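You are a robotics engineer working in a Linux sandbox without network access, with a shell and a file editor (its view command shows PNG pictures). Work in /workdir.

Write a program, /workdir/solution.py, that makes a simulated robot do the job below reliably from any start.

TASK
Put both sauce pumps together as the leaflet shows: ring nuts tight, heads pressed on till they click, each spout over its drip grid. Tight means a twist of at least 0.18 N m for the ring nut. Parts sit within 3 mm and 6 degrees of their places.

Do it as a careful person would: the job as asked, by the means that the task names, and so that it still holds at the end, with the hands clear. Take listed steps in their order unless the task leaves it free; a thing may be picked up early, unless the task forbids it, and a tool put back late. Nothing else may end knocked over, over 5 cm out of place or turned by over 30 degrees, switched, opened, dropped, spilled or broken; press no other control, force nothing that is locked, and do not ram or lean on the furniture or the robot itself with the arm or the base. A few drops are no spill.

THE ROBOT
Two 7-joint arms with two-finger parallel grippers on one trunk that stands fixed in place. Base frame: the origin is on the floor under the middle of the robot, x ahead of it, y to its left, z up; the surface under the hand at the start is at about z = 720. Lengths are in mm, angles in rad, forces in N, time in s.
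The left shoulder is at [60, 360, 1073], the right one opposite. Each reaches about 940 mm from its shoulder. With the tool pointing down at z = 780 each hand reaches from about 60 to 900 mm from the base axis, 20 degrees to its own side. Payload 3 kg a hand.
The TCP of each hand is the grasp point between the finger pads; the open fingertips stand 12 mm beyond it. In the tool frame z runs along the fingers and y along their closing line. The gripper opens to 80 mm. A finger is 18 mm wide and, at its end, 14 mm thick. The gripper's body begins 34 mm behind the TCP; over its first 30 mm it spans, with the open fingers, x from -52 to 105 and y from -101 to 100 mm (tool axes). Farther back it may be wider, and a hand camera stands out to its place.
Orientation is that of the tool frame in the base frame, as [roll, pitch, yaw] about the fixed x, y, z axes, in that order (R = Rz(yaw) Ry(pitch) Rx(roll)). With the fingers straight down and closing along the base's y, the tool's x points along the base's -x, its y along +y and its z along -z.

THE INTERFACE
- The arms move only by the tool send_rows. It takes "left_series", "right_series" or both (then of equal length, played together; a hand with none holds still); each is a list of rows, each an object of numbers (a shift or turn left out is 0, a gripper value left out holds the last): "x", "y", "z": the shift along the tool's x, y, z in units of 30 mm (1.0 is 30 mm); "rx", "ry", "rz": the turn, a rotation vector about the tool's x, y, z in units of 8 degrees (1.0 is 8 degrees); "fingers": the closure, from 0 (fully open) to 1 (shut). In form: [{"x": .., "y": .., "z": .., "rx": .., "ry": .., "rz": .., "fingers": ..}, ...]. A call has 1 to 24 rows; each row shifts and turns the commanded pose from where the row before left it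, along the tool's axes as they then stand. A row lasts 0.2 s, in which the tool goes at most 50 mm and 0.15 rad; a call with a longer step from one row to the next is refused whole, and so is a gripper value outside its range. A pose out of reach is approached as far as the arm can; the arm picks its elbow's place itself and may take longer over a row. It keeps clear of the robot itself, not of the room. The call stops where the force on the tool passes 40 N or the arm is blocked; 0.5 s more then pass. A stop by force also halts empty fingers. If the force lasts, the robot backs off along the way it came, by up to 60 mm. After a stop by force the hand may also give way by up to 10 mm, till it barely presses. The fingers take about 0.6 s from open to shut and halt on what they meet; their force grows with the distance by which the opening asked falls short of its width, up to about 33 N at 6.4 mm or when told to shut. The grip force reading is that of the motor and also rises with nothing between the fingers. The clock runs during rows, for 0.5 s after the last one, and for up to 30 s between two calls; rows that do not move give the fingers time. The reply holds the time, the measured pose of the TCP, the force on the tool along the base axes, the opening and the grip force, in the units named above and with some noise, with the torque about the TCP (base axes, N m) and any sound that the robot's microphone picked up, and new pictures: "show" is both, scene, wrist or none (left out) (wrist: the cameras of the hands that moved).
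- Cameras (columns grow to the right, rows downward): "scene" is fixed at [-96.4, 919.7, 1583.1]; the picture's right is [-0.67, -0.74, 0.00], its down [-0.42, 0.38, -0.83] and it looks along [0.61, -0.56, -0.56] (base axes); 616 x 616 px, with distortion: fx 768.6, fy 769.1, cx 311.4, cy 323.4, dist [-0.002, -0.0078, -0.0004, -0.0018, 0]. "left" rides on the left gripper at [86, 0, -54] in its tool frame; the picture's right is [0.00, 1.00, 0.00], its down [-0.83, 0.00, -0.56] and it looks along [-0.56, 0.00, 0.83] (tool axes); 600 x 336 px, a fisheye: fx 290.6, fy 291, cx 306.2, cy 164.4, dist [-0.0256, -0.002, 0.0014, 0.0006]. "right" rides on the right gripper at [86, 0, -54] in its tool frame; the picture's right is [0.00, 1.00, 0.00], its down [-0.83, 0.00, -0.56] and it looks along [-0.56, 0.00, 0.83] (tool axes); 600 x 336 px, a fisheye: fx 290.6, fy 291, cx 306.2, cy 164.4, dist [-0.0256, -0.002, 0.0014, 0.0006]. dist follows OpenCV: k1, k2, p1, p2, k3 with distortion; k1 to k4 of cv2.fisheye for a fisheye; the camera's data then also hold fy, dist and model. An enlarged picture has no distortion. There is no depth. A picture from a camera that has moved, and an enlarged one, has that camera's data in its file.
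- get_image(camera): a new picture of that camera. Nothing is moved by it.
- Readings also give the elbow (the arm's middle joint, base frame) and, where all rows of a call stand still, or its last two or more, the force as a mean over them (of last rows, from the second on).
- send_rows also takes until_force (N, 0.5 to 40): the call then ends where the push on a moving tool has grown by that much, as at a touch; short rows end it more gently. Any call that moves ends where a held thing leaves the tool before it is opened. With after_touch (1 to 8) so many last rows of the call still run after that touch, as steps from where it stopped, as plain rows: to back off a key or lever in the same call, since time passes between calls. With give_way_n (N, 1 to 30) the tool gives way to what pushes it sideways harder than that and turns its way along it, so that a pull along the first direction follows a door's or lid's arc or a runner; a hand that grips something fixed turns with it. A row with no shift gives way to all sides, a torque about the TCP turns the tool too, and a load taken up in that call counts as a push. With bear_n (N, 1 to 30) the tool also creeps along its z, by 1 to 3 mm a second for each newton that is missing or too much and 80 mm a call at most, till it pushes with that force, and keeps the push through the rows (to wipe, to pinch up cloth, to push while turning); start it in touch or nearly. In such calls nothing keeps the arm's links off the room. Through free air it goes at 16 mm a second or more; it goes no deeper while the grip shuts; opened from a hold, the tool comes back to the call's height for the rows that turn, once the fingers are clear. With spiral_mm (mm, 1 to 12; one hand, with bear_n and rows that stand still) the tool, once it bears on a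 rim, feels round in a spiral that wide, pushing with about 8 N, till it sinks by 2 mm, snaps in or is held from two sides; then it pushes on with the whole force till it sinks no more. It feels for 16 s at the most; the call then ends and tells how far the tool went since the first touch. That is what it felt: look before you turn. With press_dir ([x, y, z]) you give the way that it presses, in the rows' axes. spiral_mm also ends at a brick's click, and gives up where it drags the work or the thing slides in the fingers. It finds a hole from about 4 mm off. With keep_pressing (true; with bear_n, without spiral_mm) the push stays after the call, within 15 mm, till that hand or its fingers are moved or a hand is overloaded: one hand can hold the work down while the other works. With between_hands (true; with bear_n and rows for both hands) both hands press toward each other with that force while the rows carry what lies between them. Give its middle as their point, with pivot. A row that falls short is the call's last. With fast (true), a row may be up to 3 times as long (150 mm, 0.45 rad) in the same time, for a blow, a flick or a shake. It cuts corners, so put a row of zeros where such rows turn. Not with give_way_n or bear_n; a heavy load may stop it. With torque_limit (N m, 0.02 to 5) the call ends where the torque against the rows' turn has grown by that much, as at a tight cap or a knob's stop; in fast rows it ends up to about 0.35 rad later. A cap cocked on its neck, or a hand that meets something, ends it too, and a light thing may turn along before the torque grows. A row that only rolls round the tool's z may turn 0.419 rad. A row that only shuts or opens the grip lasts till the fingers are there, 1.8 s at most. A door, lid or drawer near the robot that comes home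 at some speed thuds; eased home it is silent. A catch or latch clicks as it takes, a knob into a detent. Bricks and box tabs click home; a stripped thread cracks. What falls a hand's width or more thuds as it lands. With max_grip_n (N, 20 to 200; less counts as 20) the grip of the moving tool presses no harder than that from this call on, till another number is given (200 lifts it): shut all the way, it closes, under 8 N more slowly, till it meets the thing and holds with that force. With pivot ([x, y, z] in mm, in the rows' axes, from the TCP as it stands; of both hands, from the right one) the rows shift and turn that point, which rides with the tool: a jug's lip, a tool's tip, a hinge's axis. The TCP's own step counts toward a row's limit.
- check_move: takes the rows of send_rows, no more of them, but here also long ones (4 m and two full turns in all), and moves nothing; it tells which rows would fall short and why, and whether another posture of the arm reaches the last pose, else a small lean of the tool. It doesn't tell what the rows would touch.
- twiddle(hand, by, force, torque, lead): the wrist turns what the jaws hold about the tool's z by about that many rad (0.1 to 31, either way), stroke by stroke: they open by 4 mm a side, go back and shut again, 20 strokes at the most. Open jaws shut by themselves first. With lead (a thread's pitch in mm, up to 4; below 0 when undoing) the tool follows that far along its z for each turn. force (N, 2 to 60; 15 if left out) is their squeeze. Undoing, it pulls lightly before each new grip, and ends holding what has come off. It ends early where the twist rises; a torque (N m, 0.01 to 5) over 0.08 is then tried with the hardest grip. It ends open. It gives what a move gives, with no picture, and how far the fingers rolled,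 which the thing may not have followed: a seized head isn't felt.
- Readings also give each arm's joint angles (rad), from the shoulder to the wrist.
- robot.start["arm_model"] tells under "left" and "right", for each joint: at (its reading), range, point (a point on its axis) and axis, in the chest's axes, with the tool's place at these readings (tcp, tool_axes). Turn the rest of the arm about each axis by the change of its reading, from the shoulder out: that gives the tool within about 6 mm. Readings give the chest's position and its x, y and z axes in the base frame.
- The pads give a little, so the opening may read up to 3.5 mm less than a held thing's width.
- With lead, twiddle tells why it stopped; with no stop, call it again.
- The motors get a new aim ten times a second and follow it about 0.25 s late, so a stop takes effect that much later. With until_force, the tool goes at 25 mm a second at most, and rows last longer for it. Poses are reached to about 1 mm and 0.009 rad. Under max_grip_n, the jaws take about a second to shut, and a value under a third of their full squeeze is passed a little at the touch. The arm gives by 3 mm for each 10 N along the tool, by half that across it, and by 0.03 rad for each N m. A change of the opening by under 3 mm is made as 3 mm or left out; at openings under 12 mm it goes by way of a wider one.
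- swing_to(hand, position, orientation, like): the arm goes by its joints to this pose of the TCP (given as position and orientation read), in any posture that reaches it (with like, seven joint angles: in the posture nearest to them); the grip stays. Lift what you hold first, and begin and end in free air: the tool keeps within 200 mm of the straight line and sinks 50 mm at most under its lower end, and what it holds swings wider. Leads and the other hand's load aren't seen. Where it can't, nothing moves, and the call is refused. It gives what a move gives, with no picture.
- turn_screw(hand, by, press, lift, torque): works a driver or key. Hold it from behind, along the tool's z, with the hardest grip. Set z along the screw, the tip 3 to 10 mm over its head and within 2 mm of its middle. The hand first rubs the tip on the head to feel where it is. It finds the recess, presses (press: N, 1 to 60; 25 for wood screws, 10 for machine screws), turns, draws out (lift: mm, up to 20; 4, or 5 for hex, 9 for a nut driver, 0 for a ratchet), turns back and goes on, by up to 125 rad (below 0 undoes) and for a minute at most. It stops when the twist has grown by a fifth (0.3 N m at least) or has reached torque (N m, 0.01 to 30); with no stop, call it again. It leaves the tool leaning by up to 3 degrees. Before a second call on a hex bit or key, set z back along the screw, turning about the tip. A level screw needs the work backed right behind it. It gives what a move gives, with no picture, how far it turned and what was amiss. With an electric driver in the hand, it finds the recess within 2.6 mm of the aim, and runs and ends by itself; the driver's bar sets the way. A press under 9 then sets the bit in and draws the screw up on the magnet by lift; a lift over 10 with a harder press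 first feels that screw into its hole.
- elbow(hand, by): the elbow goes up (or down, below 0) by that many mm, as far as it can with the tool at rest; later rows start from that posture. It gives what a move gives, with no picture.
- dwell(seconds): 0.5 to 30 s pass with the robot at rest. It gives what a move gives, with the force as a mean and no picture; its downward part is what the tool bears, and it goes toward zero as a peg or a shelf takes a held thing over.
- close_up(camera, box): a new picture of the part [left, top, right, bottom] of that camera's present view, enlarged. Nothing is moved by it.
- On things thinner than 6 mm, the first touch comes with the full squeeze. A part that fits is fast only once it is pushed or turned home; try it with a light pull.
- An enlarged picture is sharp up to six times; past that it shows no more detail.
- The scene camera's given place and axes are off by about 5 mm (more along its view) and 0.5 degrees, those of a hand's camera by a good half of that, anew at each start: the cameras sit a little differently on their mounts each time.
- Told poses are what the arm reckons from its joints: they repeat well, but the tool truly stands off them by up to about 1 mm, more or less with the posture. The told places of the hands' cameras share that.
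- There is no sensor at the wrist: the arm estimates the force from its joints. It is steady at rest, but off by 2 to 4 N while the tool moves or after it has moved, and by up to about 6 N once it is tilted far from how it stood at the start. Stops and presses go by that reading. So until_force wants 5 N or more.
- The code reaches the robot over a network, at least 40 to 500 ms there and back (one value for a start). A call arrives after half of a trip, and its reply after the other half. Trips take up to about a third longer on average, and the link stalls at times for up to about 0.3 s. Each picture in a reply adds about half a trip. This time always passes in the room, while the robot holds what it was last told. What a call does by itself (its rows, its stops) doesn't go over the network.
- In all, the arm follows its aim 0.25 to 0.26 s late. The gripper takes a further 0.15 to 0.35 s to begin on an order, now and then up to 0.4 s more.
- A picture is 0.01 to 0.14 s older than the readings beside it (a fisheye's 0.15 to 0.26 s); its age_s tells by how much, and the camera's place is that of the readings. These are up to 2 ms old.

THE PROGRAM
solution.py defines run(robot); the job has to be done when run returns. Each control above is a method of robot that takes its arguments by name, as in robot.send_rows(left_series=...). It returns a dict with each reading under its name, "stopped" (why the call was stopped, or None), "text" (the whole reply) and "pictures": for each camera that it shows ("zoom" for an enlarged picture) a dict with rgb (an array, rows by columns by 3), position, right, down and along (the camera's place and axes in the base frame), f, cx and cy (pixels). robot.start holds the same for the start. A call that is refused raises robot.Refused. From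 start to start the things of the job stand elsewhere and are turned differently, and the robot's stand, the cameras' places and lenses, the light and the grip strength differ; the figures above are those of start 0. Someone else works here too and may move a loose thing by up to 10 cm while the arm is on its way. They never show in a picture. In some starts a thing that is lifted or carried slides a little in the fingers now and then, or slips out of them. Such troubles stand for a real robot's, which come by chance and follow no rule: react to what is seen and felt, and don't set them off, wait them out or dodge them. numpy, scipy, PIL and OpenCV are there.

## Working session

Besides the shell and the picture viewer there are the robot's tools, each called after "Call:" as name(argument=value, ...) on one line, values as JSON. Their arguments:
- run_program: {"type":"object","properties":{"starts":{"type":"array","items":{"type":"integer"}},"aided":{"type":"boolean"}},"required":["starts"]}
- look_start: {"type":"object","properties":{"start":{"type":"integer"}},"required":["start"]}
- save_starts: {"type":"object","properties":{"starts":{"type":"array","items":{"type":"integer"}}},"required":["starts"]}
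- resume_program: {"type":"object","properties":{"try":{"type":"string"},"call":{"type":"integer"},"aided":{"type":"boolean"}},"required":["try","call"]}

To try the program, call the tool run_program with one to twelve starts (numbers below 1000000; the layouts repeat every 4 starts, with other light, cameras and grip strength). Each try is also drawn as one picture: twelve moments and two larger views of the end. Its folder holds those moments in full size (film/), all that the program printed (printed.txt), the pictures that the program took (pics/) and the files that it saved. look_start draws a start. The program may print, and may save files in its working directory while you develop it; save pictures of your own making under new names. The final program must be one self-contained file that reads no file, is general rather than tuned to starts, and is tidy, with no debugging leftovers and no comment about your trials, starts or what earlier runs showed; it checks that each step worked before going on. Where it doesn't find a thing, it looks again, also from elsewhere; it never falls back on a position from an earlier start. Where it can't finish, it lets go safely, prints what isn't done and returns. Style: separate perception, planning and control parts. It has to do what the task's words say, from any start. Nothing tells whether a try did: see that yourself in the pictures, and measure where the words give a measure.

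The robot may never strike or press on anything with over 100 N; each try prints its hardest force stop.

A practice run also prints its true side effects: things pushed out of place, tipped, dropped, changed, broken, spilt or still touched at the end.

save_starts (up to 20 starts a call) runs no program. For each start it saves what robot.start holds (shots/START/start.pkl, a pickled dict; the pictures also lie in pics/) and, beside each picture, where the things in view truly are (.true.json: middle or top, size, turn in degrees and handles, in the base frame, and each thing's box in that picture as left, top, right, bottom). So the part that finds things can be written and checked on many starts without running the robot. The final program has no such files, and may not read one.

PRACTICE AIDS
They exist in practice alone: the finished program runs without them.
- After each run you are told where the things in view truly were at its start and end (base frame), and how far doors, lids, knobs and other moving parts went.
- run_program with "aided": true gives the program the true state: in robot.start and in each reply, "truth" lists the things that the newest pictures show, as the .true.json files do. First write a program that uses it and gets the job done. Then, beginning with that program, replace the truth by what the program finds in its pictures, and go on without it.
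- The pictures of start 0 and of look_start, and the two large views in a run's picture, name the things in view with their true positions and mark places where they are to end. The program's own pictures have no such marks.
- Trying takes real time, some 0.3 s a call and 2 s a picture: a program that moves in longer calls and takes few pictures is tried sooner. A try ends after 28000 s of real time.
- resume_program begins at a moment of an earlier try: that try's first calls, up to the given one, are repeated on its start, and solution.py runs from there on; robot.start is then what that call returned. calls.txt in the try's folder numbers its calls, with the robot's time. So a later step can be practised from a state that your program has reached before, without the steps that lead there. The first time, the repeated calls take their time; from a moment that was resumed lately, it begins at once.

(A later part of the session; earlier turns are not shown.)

```bash
cd /workdir; cat src/e_planning.py
```

```text
# ======================================================================================
# PLANNING 1: the leaflet
# ======================================================================================


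@dataclass(eq=False)
class Step:
    """A step of the leaflet. Its heights are those of the part's foot above the station's."""

    name: str
    kinds: dict          # the kind of part for each sauce
    guide: str           # what the part is lined up on
    datum: str           # what its place is checked against
    mouth: float         # where it begins to go in or on
    stop: float          # how far the hand takes it down
    rest: float          # where it ends
    lands: bool = True   # whether it is felt to land at the stop; if not, it is let fall from there
    x: float = WELL_X


def either(kind):
    return dict.fromkeys(SAUCE_TINTS, kind)


LEAFLET = [Step("drip grid", either(GRID), "station", "station", 15, 11, 8, lands=False, x=SEAT_X),
           Step("lid", either(LID), "station", "station", 92, 85, 85),
           Step("barrel", either(BARREL), "lid", "lid", 116, 36, 36),
           Step("ball", either(BALL), "barrel", "barrel", 128, 128, 38, lands=False),
           Step("spring", either(SPRING), "barrel", "barrel", 128, 99, 43, lands=False),
           Step("plunger", PLUNGERS, "barrel", "barrel", 128, 96, 93, lands=False),
           Step("ring nut", either(NUT), "plunger", "lid", 171, 114, 106.5),
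           Step("collar", either(COLLAR), "plunger", "ring nut", 171, 132.5, 132.5),
           Step("head", HEADS, "plunger", "ring nut", 171, 165.5, 157.5)]


class Pump:
    """One side of the station, with the colour of its sauce and the parts fitted there so far."""

    def __init__(self, station, side, tint):
        self.side, self.tint, self.parts = side, tint, {"station": station}

    def seat(self, step, height):
        return np.array([step.x, self.side * WELL_Y, height])

    def pose(self, step, height, base):
        """The pose of a step's part at a height, facing the station's front, reckoned from a part that is fitted."""
        turn = base.pose.R if base.kind is STATION else self.parts["station"].pose.R
        return Pose(base.pose.p + turn @ (self.seat(step, height) - base.seat), turn @ about("z", 180))


# ======================================================================================
# PLANNING 2: reach, clearance, grasps, viewpoints and places to hand a part over
# ======================================================================================

FINGER_PLAY = 5.0
YAW_STEP = 10
TRANSFER_COST = 4.0
FITTING_CARE = 1.5
SWING_SAG = 65.0


def tool_rotation(yaw, tilt):
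    """Fingers down; a positive tilt points them along the yaw and lowers the camera."""
    return about("z", yaw) @ about("y", -tilt) @ np.diag([-1.0, 1.0, -1.0])


def placed(points, positions, rotations):
    """The points of a body at each of many poses."""
    return np.matmul(points.astype(np.float32), rotations.astype(np.float32).transpose(0, 2, 1)) + positions[:, None]


class Arm:
    """Where an arm reaches and in which posture, from the robot's model of it."""

    def __init__(self, start, side):
        model = start["arm_model"][side]
        joints = np.array(model["point"], float)
        hand, spindle = model["tcp"] - joints[5], np.array(model["axis"][6])
        self.sign = 1 if side == "left" else -1
        self.shoulder = start["chest position"] + joints[1] @ np.array(start["chest axes"])
        self.upper, self.fore = np.linalg.norm(joints[3] - joints[1]), np.linalg.norm(joints[5] - joints[3])
        self.length, self.offset = abs(hand @ spindle), np.linalg.norm(np.cross(hand, spindle))
        self.ranges = np.degrees(model["range"])

    def wrist(self, positions, rotations):
        """The wrist's place from the shoulder, and the last joint's angle (degrees)."""
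        axis, back = rotations[..., 2], -rotations[..., 0]
        flange = positions - self.length * axis - self.shoulder
        outward = unit(flange - (flange * axis).sum(-1, keepdims=True) * axis)
        twist = self.sign * np.degrees(np.arctan2((np.cross(back, outward) * axis).sum(-1), (back * outward).sum(-1)))
        middle = self.ranges[6].mean()
        return flange - self.offset * outward, middle + wrap(twist - middle)

    def slack(self, positions, rotations):
        """How far (mm) the arm is from being stretched straight."""
        return self.upper + self.fore - np.linalg.norm(self.wrist(positions, rotations)[0], axis=-1)

    def joints(self, positions, rotations):
        """Joint angles (degrees) near those that reach the poses with the elbow up."""
        wrist, twist = self.wrist(positions, rotations)
        distance = np.linalg.norm(wrist, axis=-1)
        span = np.clip(distance, abs(self.upper - self.fore) + 1, self.upper + self.fore - 1)
        at_shoulder = np.arccos((self.upper ** 2 + span ** 2 - self.fore ** 2) / (2 * self.upper * span))
        at_elbow = np.arccos((self.upper ** 2 + self.fore ** 2 - span ** 2) / (2 * self.upper * self.fore))
        lean = np.arccos(wrist[..., 2] / distance) - at_shoulder - 0.255
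        bend = math.pi - at_elbow + 0.467
        tilt = np.arctan2((rotations[..., 2] * unit(wrist * [1, 1, 0])).sum(-1), -rotations[..., 2, 2])
        heading, none = -self.sign * np.arctan2(wrist[..., 1], wrist[..., 0]), np.zeros_like(lean)
        return np.degrees(np.stack([heading, lean, none, bend, none, math.pi - lean - bend - tilt, np.radians(twist)], -1))

    def strain(self, positions, rotations, rise=0.0):
        """The cost of tool poses, and of rising from them; infinite beyond reach."""
        slack = np.minimum(self.slack(positions, rotations), self.slack(positions + rise * UP, rotations))
        joints = self.joints(positions, rotations)
        spare = np.minimum(joints - self.ranges[:, 0], self.ranges[:, 1] - joints)[..., 5:].min(-1)
        cost = (20 / np.maximum(slack, 1)) ** 2 + (joints[..., 6] / 130) ** 2 + (12 / np.maximum(spare, 1)) ** 2
        return np.where((slack > 4) & (spare > 10), cost, np.inf)

    def within_reach(self, pose):
        """The pose, drawn in towards the shoulder as far as needed."""
        while self.slack(pose.p, pose.R) < 4:
            pose = pose.shifted(2 * unit((self.shoulder - pose.p) * [1, 1, 0]))
        return pose

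    def halfway(self, start, end):
        """An upright pose between two others, on the way round that the last joint has to take."""
        twist = np.mean([self.wrist(pose.p, pose.R)[1] for pose in (start, end)])
        poses = [Pose((start.p + end.p) / 2 + 40 * UP, tool_rotation(yaw, 0)) for yaw in range(0, 360, YAW_STEP)]
        return self.within_reach(min(poses, key=lambda pose: abs(self.wrist(pose.p, pose.R)[1] - twist)))


class Relief:
    """Distances from whatever stands on the bench, each thing taken as solid from its top down."""

    LAYER, LAYERS, FAR = 2.0, 120, 60

    def __init__(self, scene, *without):
        self.base, self.heights, self.top = scene.height, scene.ground.copy(), scene.height + CLUTTER_HEIGHT
        for body in scene.bodies(*without):
            points = body.pose.apply(body.shape.skin(1.4))
            np.maximum.at(self.heights, map_cells(points), points[:, 2] - self.base)
            self.top = max(self.top, points[:, 2].max())

    def distances(self):
        """Layer by layer, the distances sideways and in any direction."""
        beside, around = [], []
        for layer in range(self.LAYERS):
            free = (self.heights <= layer * self.LAYER).astype(np.uint8)
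            gaps = (cv2.distanceTransform(free, cv2.DIST_L2, 3) - 0.5) * MAP_CELL
            beside.append(np.clip(gaps, 0, self.FAR if layer else 0).astype(np.uint8))
            around.append(np.minimum(beside[-1], around[-1] + int(self.LAYER)) if layer else beside[-1])
        return np.array(beside), np.array(around)

    def clearance(self, points, sideways=False):
        """The smallest distance of each row of points."""
        layers = np.clip((points[..., 2] - self.base) / self.LAYER + 0.45, 0, self.LAYERS - 1).astype(np.int32)
        return self.distances[0 if sideways else 1][(layers, *map_cells(points))].min(-1).astype(float)

    def crowding(self, positions, rotations, opening):
        """The cost of hand poses for their nearness to things; infinite if they would touch."""
        fingers = self.clearance(placed(finger_shape(round(opening)).skin(6.0), positions, rotations), sideways=True)
        palm = self.clearance(placed(PALM.skin(11.0), positions, rotations))
        cost = (5 / np.maximum(fingers, 0.1)) ** 2 + (10 / np.maximum(palm, 0.1)) ** 2
        return np.where((fingers >= 2) & (palm >= 4), cost, np.inf)

    def reserve(self, points):
        """Marks the mat under and round the points as taken."""
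        taken = np.zeros(MAP_SIZE, bool)
        taken[map_cells(points)] = True
        self.heights[ndimage.binary_dilation(taken, iterations=6) & (self.heights <= 0)] = 0.5


class Grasps:
    """The ways to hold a kind of part, as tool poses in its frame, in rows of one yaw each."""

    def __init__(self, kind):
        self.kind, flat = kind, len(kind.widths) > 1
        self.yaw_step = 90 if flat else YAW_STEP
        yaws, offsets = np.arange(0, 360, self.yaw_step), (0, -5, 5, -10, 10) if flat else (0, -4, 4, -7, 7)
        ways = [(yaw, tilt, offset) for yaw in yaws for tilt in range(-60, 61, 5) for offset in offsets]
        self.rows, self.tilts = len(yaws), np.array([tilt for _, tilt, _ in ways])
        self.widths = np.array([kind.widths[yaw // 90 % len(kind.widths)] for yaw, _, _ in ways])
        self.rotations = np.array([tool_rotation(yaw, tilt) for yaw, tilt, _ in ways])
        self.positions = np.array([about("z", yaw)[:, 0] * offset for yaw, _, offset in ways])
        lean = np.radians(np.abs(self.tilts))
        self.positions[:, 2] = kind.floor + FINGERTIP * np.cos(lean) + kind.ledge * np.sin(lean)
        self.costs = (self.tilts / 30) ** 2 + np.array([(offset / max(offsets)) ** 2 for _, _, offset in ways])
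        shortfall = np.array([-offset * np.sign(tilt) for _, tilt, offset in ways])
        self.costs[(shortfall < 0) | (shortfall > 4 + np.abs(self.tilts) * (0.4 if flat else 0.1))] = np.inf
        for width in kind.widths:
            hand = np.vstack([finger_shape(round(width + 2 * play)).skin(8.0) for play in (2, FINGER_PLAY)] + [PALM.skin(20.0)])
            hand = hand[np.linalg.norm(hand, axis=1) < 130]
            which = np.flatnonzero(np.isfinite(self.costs) & (self.widths == width))
            touching = kind.shape.distance(placed(hand, self.positions[which], self.rotations[which])).min(1) < 1.5
            self.costs[which[touching]] = np.inf

    @staticmethod
    @functools.lru_cache(maxsize=None)
    def of(kind):
        return Grasps(kind)

    def pose(self, index):
        return Pose(self.positions[index], self.rotations[index])

    def site_costs(self, arm, pose, relief, wanted=True):
        """The cost of each grasp with the part at this pose."""
        positions, rotations = pose.at_height(max(pose.p[2], relief.base)).apply(self.positions), pose.R @ self.rotations
        costs = np.where(np.isfinite(self.costs) & wanted, arm.strain(positions, rotations, rise=90), np.inf)
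        for width in self.kind.widths:
            which = np.flatnonzero(np.isfinite(costs) & (self.widths == width))
            costs[which] += relief.crowding(positions[which], rotations[which], width + 2 * FINGER_PLAY)
        return costs

    def blindness(self):
        """The cost of each grasp for having what is under the part at the picture's border, or behind the part."""
        lenses = self.positions + self.rotations @ LENS
        sights = np.einsum("ni,nij->nj", -8 * UP - lenses, self.rotations)
        angles = np.degrees(np.arctan2(-sights[:, 0], sights[:, 2]))
        aside = np.hypot(lenses[:, 0], lenses[:, 1]) - self.kind.shape.skin()[:, 1].max()
        return (np.maximum(20 - angles, 0) / 4) ** 2 + (np.maximum(35 - aside, 0) / 10) ** 2

    def fitting_costs(self, arm, goal, relief):
        """The cost of each grasp with the part at its goal, over the whole stroke if it is screwed down there."""
        costs = FITTING_CARE * self.site_costs(arm, goal.pose, relief).reshape(self.rows, -1)
        costs = np.max([np.roll(costs, turn, 0) for turn in range(self.kind.stroke // self.yaw_step + 1)], axis=0).ravel()
        for attitude in goal.failed:
            costs += 3 * np.exp((np.einsum("nij,ij->n", goal.pose.R @ self.rotations, attitude) - 3) / 0.15)
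        return costs + self.blindness()

    def turns(self):
        """By how many rows the part can be turned and look the same."""
        return range(0, self.rows, max(self.kind.period // self.yaw_step, 1))

    def best_turn(self, costs):
        """For each grasp, the least of the costs over the turns that leave the part looking the same."""
        rolled = np.array([np.roll(costs.reshape(self.rows, -1), -turn, 0).ravel() for turn in self.turns()])
        return rolled.min(0), np.array(self.turns())[rolled.argmin(0)] * self.yaw_step


# Where a part is to go, the fitted parts that the hand need not avoid, and the tool's rotations that have failed there.
Goal = namedtuple("Goal", "pose passed failed")
Transfer = namedtuple("Transfer", "cost hand part grasp width goal")


def plan_transfer(hand, part, source_costs, goal, goal_costs):
    """The best way for a hand to take a part to a goal, given what each grasp costs at either end."""
    grasps = Grasps.of(part.kind)
    goal_costs, turns = grasps.best_turn(goal_costs)
    costs = source_costs + goal_costs + grasps.costs
    best = int(costs.argmin())
    return Transfer(costs[best], hand, part, grasps.pose(best), grasps.widths[best], goal @ Pose(R=about("z", turns[best])))


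def plan_to_spot(hand, part, costs, spot, relief):
    """The best transfer between a spot on the mat and a place where the grasps have these costs."""
    grasps = Grasps.of(part.kind)
    wanted = np.isfinite(grasps.best_turn(costs)[0])
    return plan_transfer(hand, part, costs, spot, grasps.site_costs(hand.arm, spot, relief, wanted))


def cheapest(transfers):
    return min(transfers, key=lambda transfer: transfer.cost)


def route_cost(route):
    return sum(transfer.cost for transfer in route) + TRANSFER_COST * (len(route) - 1)


def free_spots(kind, relief, count):
    """Poses on the bare mat with room for a part, spread out; roomy ones between the arms come first."""
    shape, spots, near = kind.shape, [], np.array([BENCH_AREA[0][0], 0, relief.base])
    skin = shape.skin(5.0)
    borne = ndimage.distance_transform_edt(relief.heights == 0) * MAP_CELL > 8 + 0.12 * shape.extent
    flat = ndimage.distance_transform_edt(relief.heights <= 0) * MAP_CELL > 3
    places = map_points(relief.base).reshape(*MAP_SIZE, 3)[::2, ::2][borne[::2, ::2]]
    for yaw in range(0, kind.period, 15) if kind.period else [0]:
        turned = skin @ about("z", yaw).T
        foot = turned[skin[:, 2] < 0.5][::3]
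        left = places[flat[map_cells(places[:, None] + foot)].all(1)]
        room = relief.clearance(left[:, None] + turned[::4] + 2 * UP, sideways=True)
        worth = np.minimum(room, 45) - 0.05 * np.linalg.norm(left - near, axis=1)
        spots += [(value, Pose(place, about("z", yaw))) for value, place, gap in zip(worth, left, room) if gap >= 4]
    chosen = []
    for _, spot in sorted(spots, key=lambda pair: -pair[0]):
        if len(chosen) < count and all(spot.distance(other) > 25 for other in chosen):
            chosen.append(spot)
    return chosen


def plan_route(hands, part, goal, relief):
    """The transfers that take a part to its goal: one, or two with a new grip on the mat between them."""
    grasps = Grasps.of(part.kind)
    sources = {hand: grasps.site_costs(hand.arm, part.pose, relief) for hand in hands}
    arrivals = {hand: grasps.fitting_costs(hand.arm, goal, relief) for hand in hands}
    route = [cheapest(plan_transfer(hand, part, sources[hand], goal.pose, arrivals[hand]) for hand in hands)]
    finisher = min(hands, key=lambda hand: arrivals[hand].min())
    least = min((costs + grasps.costs).min() for costs in sources.values()) + (arrivals[finisher] + grasps.costs).min()
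    if least + TRANSFER_COST + 1 < route_cost(route) and not part.kind.stand:
        for spot in free_spots(part.kind, relief, 12):
            first = cheapest(plan_to_spot(hand, part, sources[hand], spot, relief) for hand in hands)
            if first.cost + TRANSFER_COST < route_cost(route):
                second = plan_to_spot(finisher, part, arrivals[finisher], spot, relief)
                route = min(route, [first, second], key=route_cost)
    return route


def plan_aside(hands, scene, neighbour, route):
    """A transfer that sets a part down out of the way of a route."""
    grasps, relief = Grasps.of(neighbour.kind), Relief(scene, neighbour)
    mover, top = route[0].part, neighbour.outline()[:, 2].max()
    for transfer in route:
        relief.reserve(transfer.goal.apply(mover.shape.skin(5.0)))
        for pose in (mover.pose, transfer.goal):
            hand = (pose @ transfer.grasp).apply(PALM.skin(11.0))
            relief.reserve(hand[hand[:, 2] < top + 15])
    sources = {hand: grasps.site_costs(hand.arm, neighbour.pose, relief) for hand in hands}
    return min((plan_to_spot(hand, neighbour, sources[hand], spot, relief)
                for spot in free_spots(neighbour.kind, relief, 6) for hand in hands), key=lambda t: t.cost, default=None)


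def plan_move(hands, scene, part, goal):
    """The transfers that take a part to its goal, after any that sets a hindering neighbour aside.

    Their cost is infinite if there is no way."""
    route = plan_route(hands, part, goal, Relief(scene, part, *goal.passed))
    if route_cost(route) > 4 * TRANSFER_COST:
        loose = [other for other in scene.parts if other is not part and not other.fitted and not other.kind.stand]
        loose.sort(key=lambda other: min(other.pose.distance(part.pose), other.pose.distance(goal.pose)))
        for neighbour in loose[:5]:
            freed = plan_route(hands, part, goal, Relief(scene, part, neighbour, *goal.passed))
            if route_cost(freed) + TRANSFER_COST + 1 < route_cost(route):
                aside = plan_aside(hands, scene, neighbour, freed)
                route = min(route, [aside] + freed, key=route_cost) if aside else route
    return route


def hand_cost(hand, tool, relief):
    """The cost of one pose of a hand that is about to let go."""
    return float(hand.arm.strain(tool.p, tool.R, rise=60) + relief.crowding(tool.p[None], tool.R[None], hand.gape)[0])


def plan_put_back(hand, scene, origin):
    """Where to stand the load as it now lies in the hand: where it came from, or on a free spot."""
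    kind, relief = hand.load.kind, Relief(scene, hand.load)
    spots = [origin] + ([] if kind.stand else free_spots(kind, relief, 6))
    goals = [spot @ Pose(R=about("z", yaw)) for spot in spots for yaw in range(0, 360, kind.period or 20)]
    return min(goals, key=lambda goal: hand_cost(hand, hand.holding(goal), relief) + goal.distance(origin) / 100
               + goal.angle(origin) / 100)


@functools.lru_cache(maxsize=None)
def looking_poses():
    """Tool poses about a point that have it in the camera's picture, with the directions and lengths of their sight."""
    positions, rotations, sights, spans = [], [], [], []
    for yaw, tilt in itertools.product(range(0, 360, YAW_STEP), range(-40, 21, 10)):
        turn = tool_rotation(yaw, tilt)
        for angle, span in itertools.product(np.radians([20, 30, 40]), (150, 190, 240, 300, 380)):
            sight = turn @ [-math.sin(angle), 0, math.cos(angle)]
            positions.append(-span * sight - turn @ LENS)
            rotations.append(turn)
            sights.append(sight)
            spans.append(span)
    return np.array(positions), np.array(rotations), np.array(sights), np.array(spans)


def plan_look(arm, point, relief, like, slant=30.0, span=190, avoid=(), hang=FINGERTIP):
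    """A tool pose near the rotation like that sees a point from about that slant and span, unlike the sights to avoid."""
    offsets, rotations, sights, spans = looking_poses()
    positions = point + offsets
    slants = np.degrees(np.arccos(np.minimum(-sights[:, 2], 1)))
    turn = np.degrees(np.arccos(np.clip((np.einsum("nij,ij->n", rotations, like) - 1) / 2, -1, 1)))
    costs = arm.strain(positions, rotations) + (np.log(spans / span) / 0.4) ** 2 + turn / 30
    costs += ((slants - slant) / (3 + slant / 2)) ** 2
    for sight in avoid:
        costs += 25 * np.exp((sights @ sight - 1) / 0.08)
    costs[positions[:, 2] - hang < relief.base + TALLEST_PART + 10] = np.inf
    best = np.argsort(costs)[:400]
    hand = np.vstack([finger_shape(round(FULL_OPENING)).skin(10.0), PALM.skin(20.0)])
    room = relief.clearance(placed(hand, positions[best], rotations[best]) - (hang - FINGERTIP) * UP)
    rays = point - sights[best, None] * np.arange(30, 150, 4)[:, None]
    costs = costs[best] + np.where(room < 20, np.inf, 0) + 10 * (relief.clearance(rays) < 2)
    index = best[costs.argmin()]
    return Pose(positions[index], rotations[index]) if np.isfinite(costs.min()) else None


def plan_way(arm, relief, start, end, points):
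    """The two poses between which a hand that fills the points has to swing on its way; none if it can go straight."""
    poses = [start.towards(end, share) for share in np.linspace(0, 1, 12)]
    cloud = np.array([pose.apply(points) for pose in poses])
    if start.distance(end) < 200 and start.angle(end) < 50:
        room = relief.clearance(cloud)
        if room.min() >= min(15, max(min(room[0], room[-1]) - 1, 4)):
            return []
    height = relief.top + SWING_SAG + max(pose.p[2] - held[:, 2].min() for pose, held in zip(poses, cloud))
    return [arm.within_reach(pose.raised(max(height - pose.p[2], 0))) for pose in (start, end)]
```

```bash
cd /workdir; cat src/f_control.py src/g_bench.py
```

```text
# ======================================================================================
# CONTROL 1: one hand
# ======================================================================================

ROWS_PER_CALL, SHIFT_UNIT, TURN_UNIT = 24, 30.0, math.radians(8)
TOUCH_FORCE, FULL_GRIP = 7.0, 200


class Setback(Exception):
    """Something has not gone as planned, and the step has to be taken up anew."""


class Refusal(Setback):
    """The robot has refused a call."""


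def row_between(start, end):
    step = start.inverse() @ end
    values = np.r_[step.p / SHIFT_UNIT, rotation_vector(step.R) / TURN_UNIT]
    return dict(zip(("x", "y", "z", "rx", "ry", "rz"), values.tolist()))


class Hand:
    """An arm with its gripper, its camera and the part that it holds (load, at hold in the tool's frame).

    pose is where the tool is read to be, aim where it is reckoned to have been sent; gape is how far the
    fingers were last opened, grip how far apart they were when they last shut."""

    def __init__(self, robot, side):
        self.robot, self.side, self.arm = robot, side, Arm(robot.start, side)
        self.mount, self.load, self.hold, self.parked, self.clicked = Pose(), None, None, False, False
        self.read(robot.start)
        self.aim, self.gape, self.grip = self.pose, FULL_OPENING, 0.0
        picture = robot.start["pictures"][side]
        self.lens = self.pose.inverse() @ camera_pose(picture)
        self.focal, self.centre = picture["f"], np.array([picture["cx"], picture["cy"]])
        self.frame = np.array(np.shape(picture["rgb"])[1::-1])

    def read(self, reply):
        position, orientation, self.opening, force, moment = (
            reply[f"{self.side}_{name}"] for name in ("position", "orientation", "grip_width", "contact_force", "moment"))
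        self.pose = Pose(position, Rotation.from_euler("xyz", orientation).as_matrix())
        self.force, self.moment = np.array(force), np.array(moment)
        self.clicked |= any(sound in reply["text"].partition("heard")[2] for sound in ("snap", "click"))
        if self.load:
            self.load.pose = self.pose @ self.hold

    @property
    def slipped(self):
        """Whether the load has left the fingers."""
        return self.load is not None and self.opening < self.grip - 4

    def order(self, control, **arguments):
        """Calls one of the robot's motions and returns why it was stopped, if it was."""
        try:
            reply = control(**arguments)
        except self.robot.Refused as refusal:
            raise Refusal(f"the {self.side} arm refused a move: {refusal}") from refusal
        had_slipped = self.slipped
        self.read(reply)
        if self.slipped and not had_slipped:
            self.aim = self.pose
            raise Setback(f"the {self.load.kind.name} slipped out of the fingers")
        return reply["stopped"]

    def send(self, rows, **options):
        return self.order(self.robot.send_rows, **{self.side + "_series": rows}, **options)

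    def follow(self, poses, **options):
        """Takes the tool through the poses, a row for each."""
        for first in range(0, len(poses), ROWS_PER_CALL):
            leg = [self.aim] + poses[first:first + ROWS_PER_CALL]
            stopped = self.send([row_between(start, end) for start, end in zip(leg, leg[1:])], **options)
            drifted = stopped or options or self.pose.distance(leg[-1]) > 3
            self.aim = self.pose if drifted else leg[-1].towards(self.pose, 0.35)
            if stopped:
                return stopped
        return None

    def glide(self, goal, step=30.0, **options):
        """Goes straight to a pose, by that many millimetres a row."""
        count = math.ceil(max(self.aim.distance(goal) / step, self.aim.angle(goal) / 6.5, 1))
        return self.follow([self.aim.towards(goal, (row + 1) / count) for row in range(count)], **options)

    def move(self, goal):
        """Goes straight to a pose through free air."""
        if self.glide(goal):
            raise Setback(f"the {self.side} hand met something on its way")

    def trim(self, goal, tolerance=0.6):
        """Goes to a pose and corrects what the arm's friction leaves over, unless the tool bears on something."""
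        free = self.force
        for _ in range(3):
            off = self.pose.distance(goal) > tolerance or self.pose.angle(goal) > 0.6 * tolerance
            if off and np.linalg.norm(self.force - free) < TOUCH_FORCE:
                self.move(goal)
        if self.pose.distance(goal) > 4 or self.pose.angle(goal) > 3:
            raise Setback(f"the {self.side} hand does not get where it is sent")

    def feel(self, goal, step=2.0, force=TOUCH_FORCE):
        """Creeps towards a pose and returns whether it touched something."""
        return bool(self.glide(goal, step, until_force=force))

    def press(self, force, rows=1, **options):
        """Bears straight down with that force."""
        self.send([{}] * rows, bear_n=force, press_dir=(-self.pose.R[2]).tolist(), **options)
        self.aim = self.pose

    def orbit(self, start, end, centre, pace, **options):
        """Goes from one pose to another round the upright through centre, by so many degrees a row."""
        turn = wrap(end.yaw - start.yaw)
        shares = np.linspace(0, 1, math.ceil(abs(turn) / pace - 0.01) + 1)[1:]
        return self.follow([start.turned(about("z", share * turn), centre) for share in shares], **options)

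    def swing(self, goal, splits=2):
        """Goes by the joints to a pose, in the arm's best posture; in halves, if they find no way there at once."""
        self.parked, like = False, np.radians(self.arm.joints(goal.p, goal.R)).tolist()
        try:
            stopped = self.order(self.robot.swing_to, hand=self.side, position=goal.p.tolist(), like=like,
                                 orientation=Rotation.from_matrix(goal.R).as_euler("xyz").tolist())
        except Refusal:
            if not splits:
                return self.move(goal)
            self.swing(self.arm.halfway(self.pose, goal), splits - 1)
            return self.swing(goal, splits - 1)
        self.aim = self.pose if stopped else goal
        if stopped:
            raise Setback(f"the {self.side} hand met something on its way")

    def settle(self):
        for _ in range(4):
            before = self.pose
            self.send([{}])
            if self.pose.distance(before) < 0.25:
                return

    def open(self, gape):
        self.load, self.gape = None, min(gape, FULL_OPENING)
        if abs(self.opening - self.gape) > 1.5:
            self.send([{"fingers": 1 - self.gape / FULL_OPENING}])

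    def shut(self, width, force=FULL_GRIP):
        """Grips something of that width."""
        self.send([{"fingers": 1.0}], max_grip_n=force)
        self.grip = self.opening
        if abs(self.grip - width + 1) > 3.5:
            raise Setback(f"the {self.side} fingers shut to {self.grip:.0f} mm on a part of {width:.0f} mm")

    def carry(self, part):
        """Takes note of where the part lies in the hand."""
        self.load, self.hold = part, self.pose.inverse() @ part.pose

    def holding(self, pose):
        """The tool's pose that has the load at this pose."""
        return pose @ self.hold.inverse()

    def outline(self):
        """Points on the hand and its load, in the tool's frame."""
        points = [finger_shape(round(self.opening)).skin(10.0), PALM.skin(20.0)]
        return np.vstack(points + ([self.hold.apply(self.load.shape.skin(8.0))] if self.load else []))

    def photograph(self, points=None):
        """An enlarged view of the points, or of the whole middle of the camera's picture."""
        self.settle()
        middle, half = self.frame / 2, self.frame[1] / 2
        if points is not None:
            local = (self.pose @ self.mount @ self.lens).local(points)
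            angles = np.arctan2(np.linalg.norm(local[:, :2], axis=1), local[:, 2])
            pixels = np.clip(self.centre + self.focal * angles[:, None] * unit(local[:, :2]), 0, self.frame)
            half = min(max(np.ptp(pixels, axis=0).max() / 2 + 8, self.frame[0] / 12), half)
            middle = np.clip((pixels.min(0) + pixels.max(0)) / 2, half, self.frame - half)
        reply = self.robot.close_up(camera=self.side, box=[int(edge) for edge in (*(middle - half), *(middle + half))])
        return View(reply["pictures"]["zoom"], self.pose, self.opening, self.mount)


# ======================================================================================
# CONTROL 2: looking at, taking and bringing things
# ======================================================================================

REST_PLACE = np.array([430.0, 450.0, 1060.0])
SURVEY = {"right": [((740, -100, 730), 400, 0, -10), ((770, 90, 750), 400, 30, 12), ((740, -60, 730), 400, -25, 5)],
          "left": [((730, 30, 740), 400, -20, 0), ((780, 190, 770), 350, 35, 18), ((760, 190, 750), 380, 0, -14),
                   ((780, 220, 770), 350, -45, 8), ((750, 470, 730), 400, 0, -10), ((750, 470, 730), 400, 28, 8)]}
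SURVEY_TURNS = (0, 30, -30)


class Bench:
    """Both hands at work on the scene. origin is where the last part was picked up."""

    def __init__(self, robot):
        self.hands, self.scene, self.origin = [Hand(robot, "right"), Hand(robot, "left")], Scene(), None

    def go(self, hand, goal):
        """Takes a hand to a pose, over whatever stands between."""
        if self.scene.ground is None:
            return hand.swing(goal)
        way, hand.parked = plan_way(hand.arm, Relief(self.scene, hand.load), hand.pose, goal, hand.outline()), False
        if way:
            if hand.pose.distance(way[0]) > 3:
                hand.move(way[0])
            hand.swing(way[1])
        if hand.pose.distance(goal) > 3 or not way:
            hand.move(goal)

    def park(self, hand):
        if not hand.parked:
            self.go(hand, Pose(REST_PLACE * [1, hand.arm.sign, 1], tool_rotation(0, 0)))
            hand.parked = True

    def travel(self, hand, goal):
        """Takes a hand to a pose with the other one out of the way."""
        self.park(self.hands[hand is self.hands[0]])
        self.go(hand, goal)

    def look_at(self, hand, point, like=None, **wishes):
        """Brings a hand to where its camera sees the point."""
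        pose = plan_look(hand.arm, point, Relief(self.scene, hand.load), hand.pose.R if like is None else like, **wishes)
        if pose is None:
            raise Setback(f"the {hand.side} camera has no way to look at a part")
        self.travel(hand, pose)

    def look_round(self, hand, turn):
        """Views of the hand's share of the bench, from a series of poses turned by so many degrees."""
        views = []
        for point, span, yaw, tilt in SURVEY[hand.side]:
            attitude = tool_rotation(yaw + turn, tilt)
            self.travel(hand, Pose(point - attitude @ (LENS + span * hand.lens.axis), attitude))
            views.append(hand.photograph())
        return views

    def survey(self):
        """Looks the bench over with both cameras till everything is found, and returns the last views."""
        for turn in SURVEY_TURNS:
            views = []
            for hand in self.hands:
                own = self.look_round(hand, turn)
                if not turn:
                    align_on_fingers(own, hand.opening)
                views += own
            self.scene.discover(views, [(hand.mount, Pose(hand.mount.p)) for hand in self.hands])
            note("survey", [kind.name for kind, _ in self.scene.missing()], self.scene.height, views)  #dev
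            if not self.scene.missing():
                break
        return views

    def seek(self):
        """Looks for what is missing: from several sides where it was last seen, then over the whole bench."""
        scene, views = self.scene, []
        near, scene.last_seen = scene.last_seen, None
        while near is not None and scene.missing() and len(views) < 4:
            hand = min(self.hands, key=lambda hand: np.linalg.norm(near - hand.arm.shoulder) + 60 * hand.parked)
            self.look_at(hand, near, span=340, avoid=[unit(near - view.camera.p) for view in views])
            views.append(hand.photograph())
            scene.add_missing(views, near[:2] - 130, near[:2] + 130)
        for turn in SURVEY_TURNS:
            if scene.missing():
                scene.add_missing([view for hand in self.hands for view in self.look_round(hand, turn)], *scene.area)

    def confirm(self, part, view, reach):
        """Corrects a standing part's pose from a view, if it is within reach of where it is thought to be."""
        before = part.pose
        score = find_standing(part, view, self.scene.bodies(), reach)
        note("confirm", part, view, self.scene.bodies(), before, score)  #dev
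        if score < part.kind.sure - 0.1:
            self.scene.forget(part)
            raise Setback(f"the {part.kind.name} is not where it was")

    def take(self, transfer):
        """Picks a part up."""
        hand, part = transfer.hand, transfer.part
        self.look_at(hand, part.middle, (part.pose @ transfer.grasp).R, span=240)
        self.confirm(part, hand.photograph(), 5)
        hand.open(transfer.width + 2 * FINGER_PLAY)
        rise = part.shape.height - part.kind.floor + 20
        self.travel(hand, (part.pose @ transfer.grasp).raised(rise))
        self.confirm(part, hand.photograph(part.outline()), 3)
        grasp = part.pose @ transfer.grasp
        hand.trim(grasp.raised(rise - 10), 1.0)
        if hand.feel(grasp, 4.0):
            self.scene.forget(part)
            raise Setback(f"the fingers met something beside the {part.kind.name}")
        hand.trim(grasp, 0.8)
        hand.shut(transfer.width)
        hand.carry(part)
        hand.hold, self.origin = hand.hold.shifted([0, -hand.hold.p[1], 0]), part.pose
        hand.move(hand.pose.raised(30))

    def check_load(self, hand, view, reach):
        """Corrects where the load lies in the hand, if the view shows enough of it."""
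        part = hand.load
        if view.exposure(part, self.scene.bodies()) > 0.3:
            before = part.pose  #dev
            score = find_in_hand(part, view, self.scene.bodies(part), reach)
            note("in hand", part, view, self.scene.bodies(), before, score)  #dev
            hand.carry(part)

    def let_go(self, hand, part):
        """Opens the fingers a little and draws them up clear of the part."""
        hand.open(hand.gape)
        hand.move(hand.pose.raised(part.shape.height - part.kind.floor + 25))

    def set_down(self, hand, spot):
        """Stands the load on a spot."""
        part = hand.load
        self.travel(hand, hand.holding(spot.raised(25)))
        self.check_load(hand, hand.photograph(part.outline()), 9)
        hand.trim(hand.holding(spot.raised(6)), 0.7)
        hand.feel(hand.holding(spot.raised(-4)), 1.0)
        self.let_go(hand, part)
        part.pose = spot
        self.confirm(part, hand.photograph(part.outline()), 5)

    def fetch(self, kind, goal):
        """Takes up a part of that kind in a way that suits the goal, and returns that transfer."""
        for _ in range(5):
            routes = [plan_move(self.hands, self.scene, part, goal) for part in self.scene.loose(kind)]
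            if not routes:
                raise Setback(f"no {kind.name} is to be seen")
            route = min(routes, key=route_cost)
            note("route", route)  #dev
            if not np.isfinite(route_cost(route)):
                break
            self.take(route[0])
            if len(route) == 1:
                return route[0]
            self.set_down(route[0].hand, route[0].goal)
        raise Setback(f"there is no way to bring the {kind.name} to its place")

    def free_hands(self):
        """Draws the hands up out of the work and puts back what they hold."""
        for hand in self.hands:
            if hand.slipped:
                self.scene.forget(hand.load)
            if hand.slipped or not hand.load:
                hand.open(hand.gape)
            rise = min(Relief(self.scene, hand.load).top + 10 - hand.pose.apply(hand.outline())[:, 2].min(), 100)
            if rise > 0:
                hand.move(hand.arm.within_reach(hand.pose.raised(rise)))
            if hand.load:
                self.set_down(hand, plan_put_back(hand, self.scene, self.origin))
```

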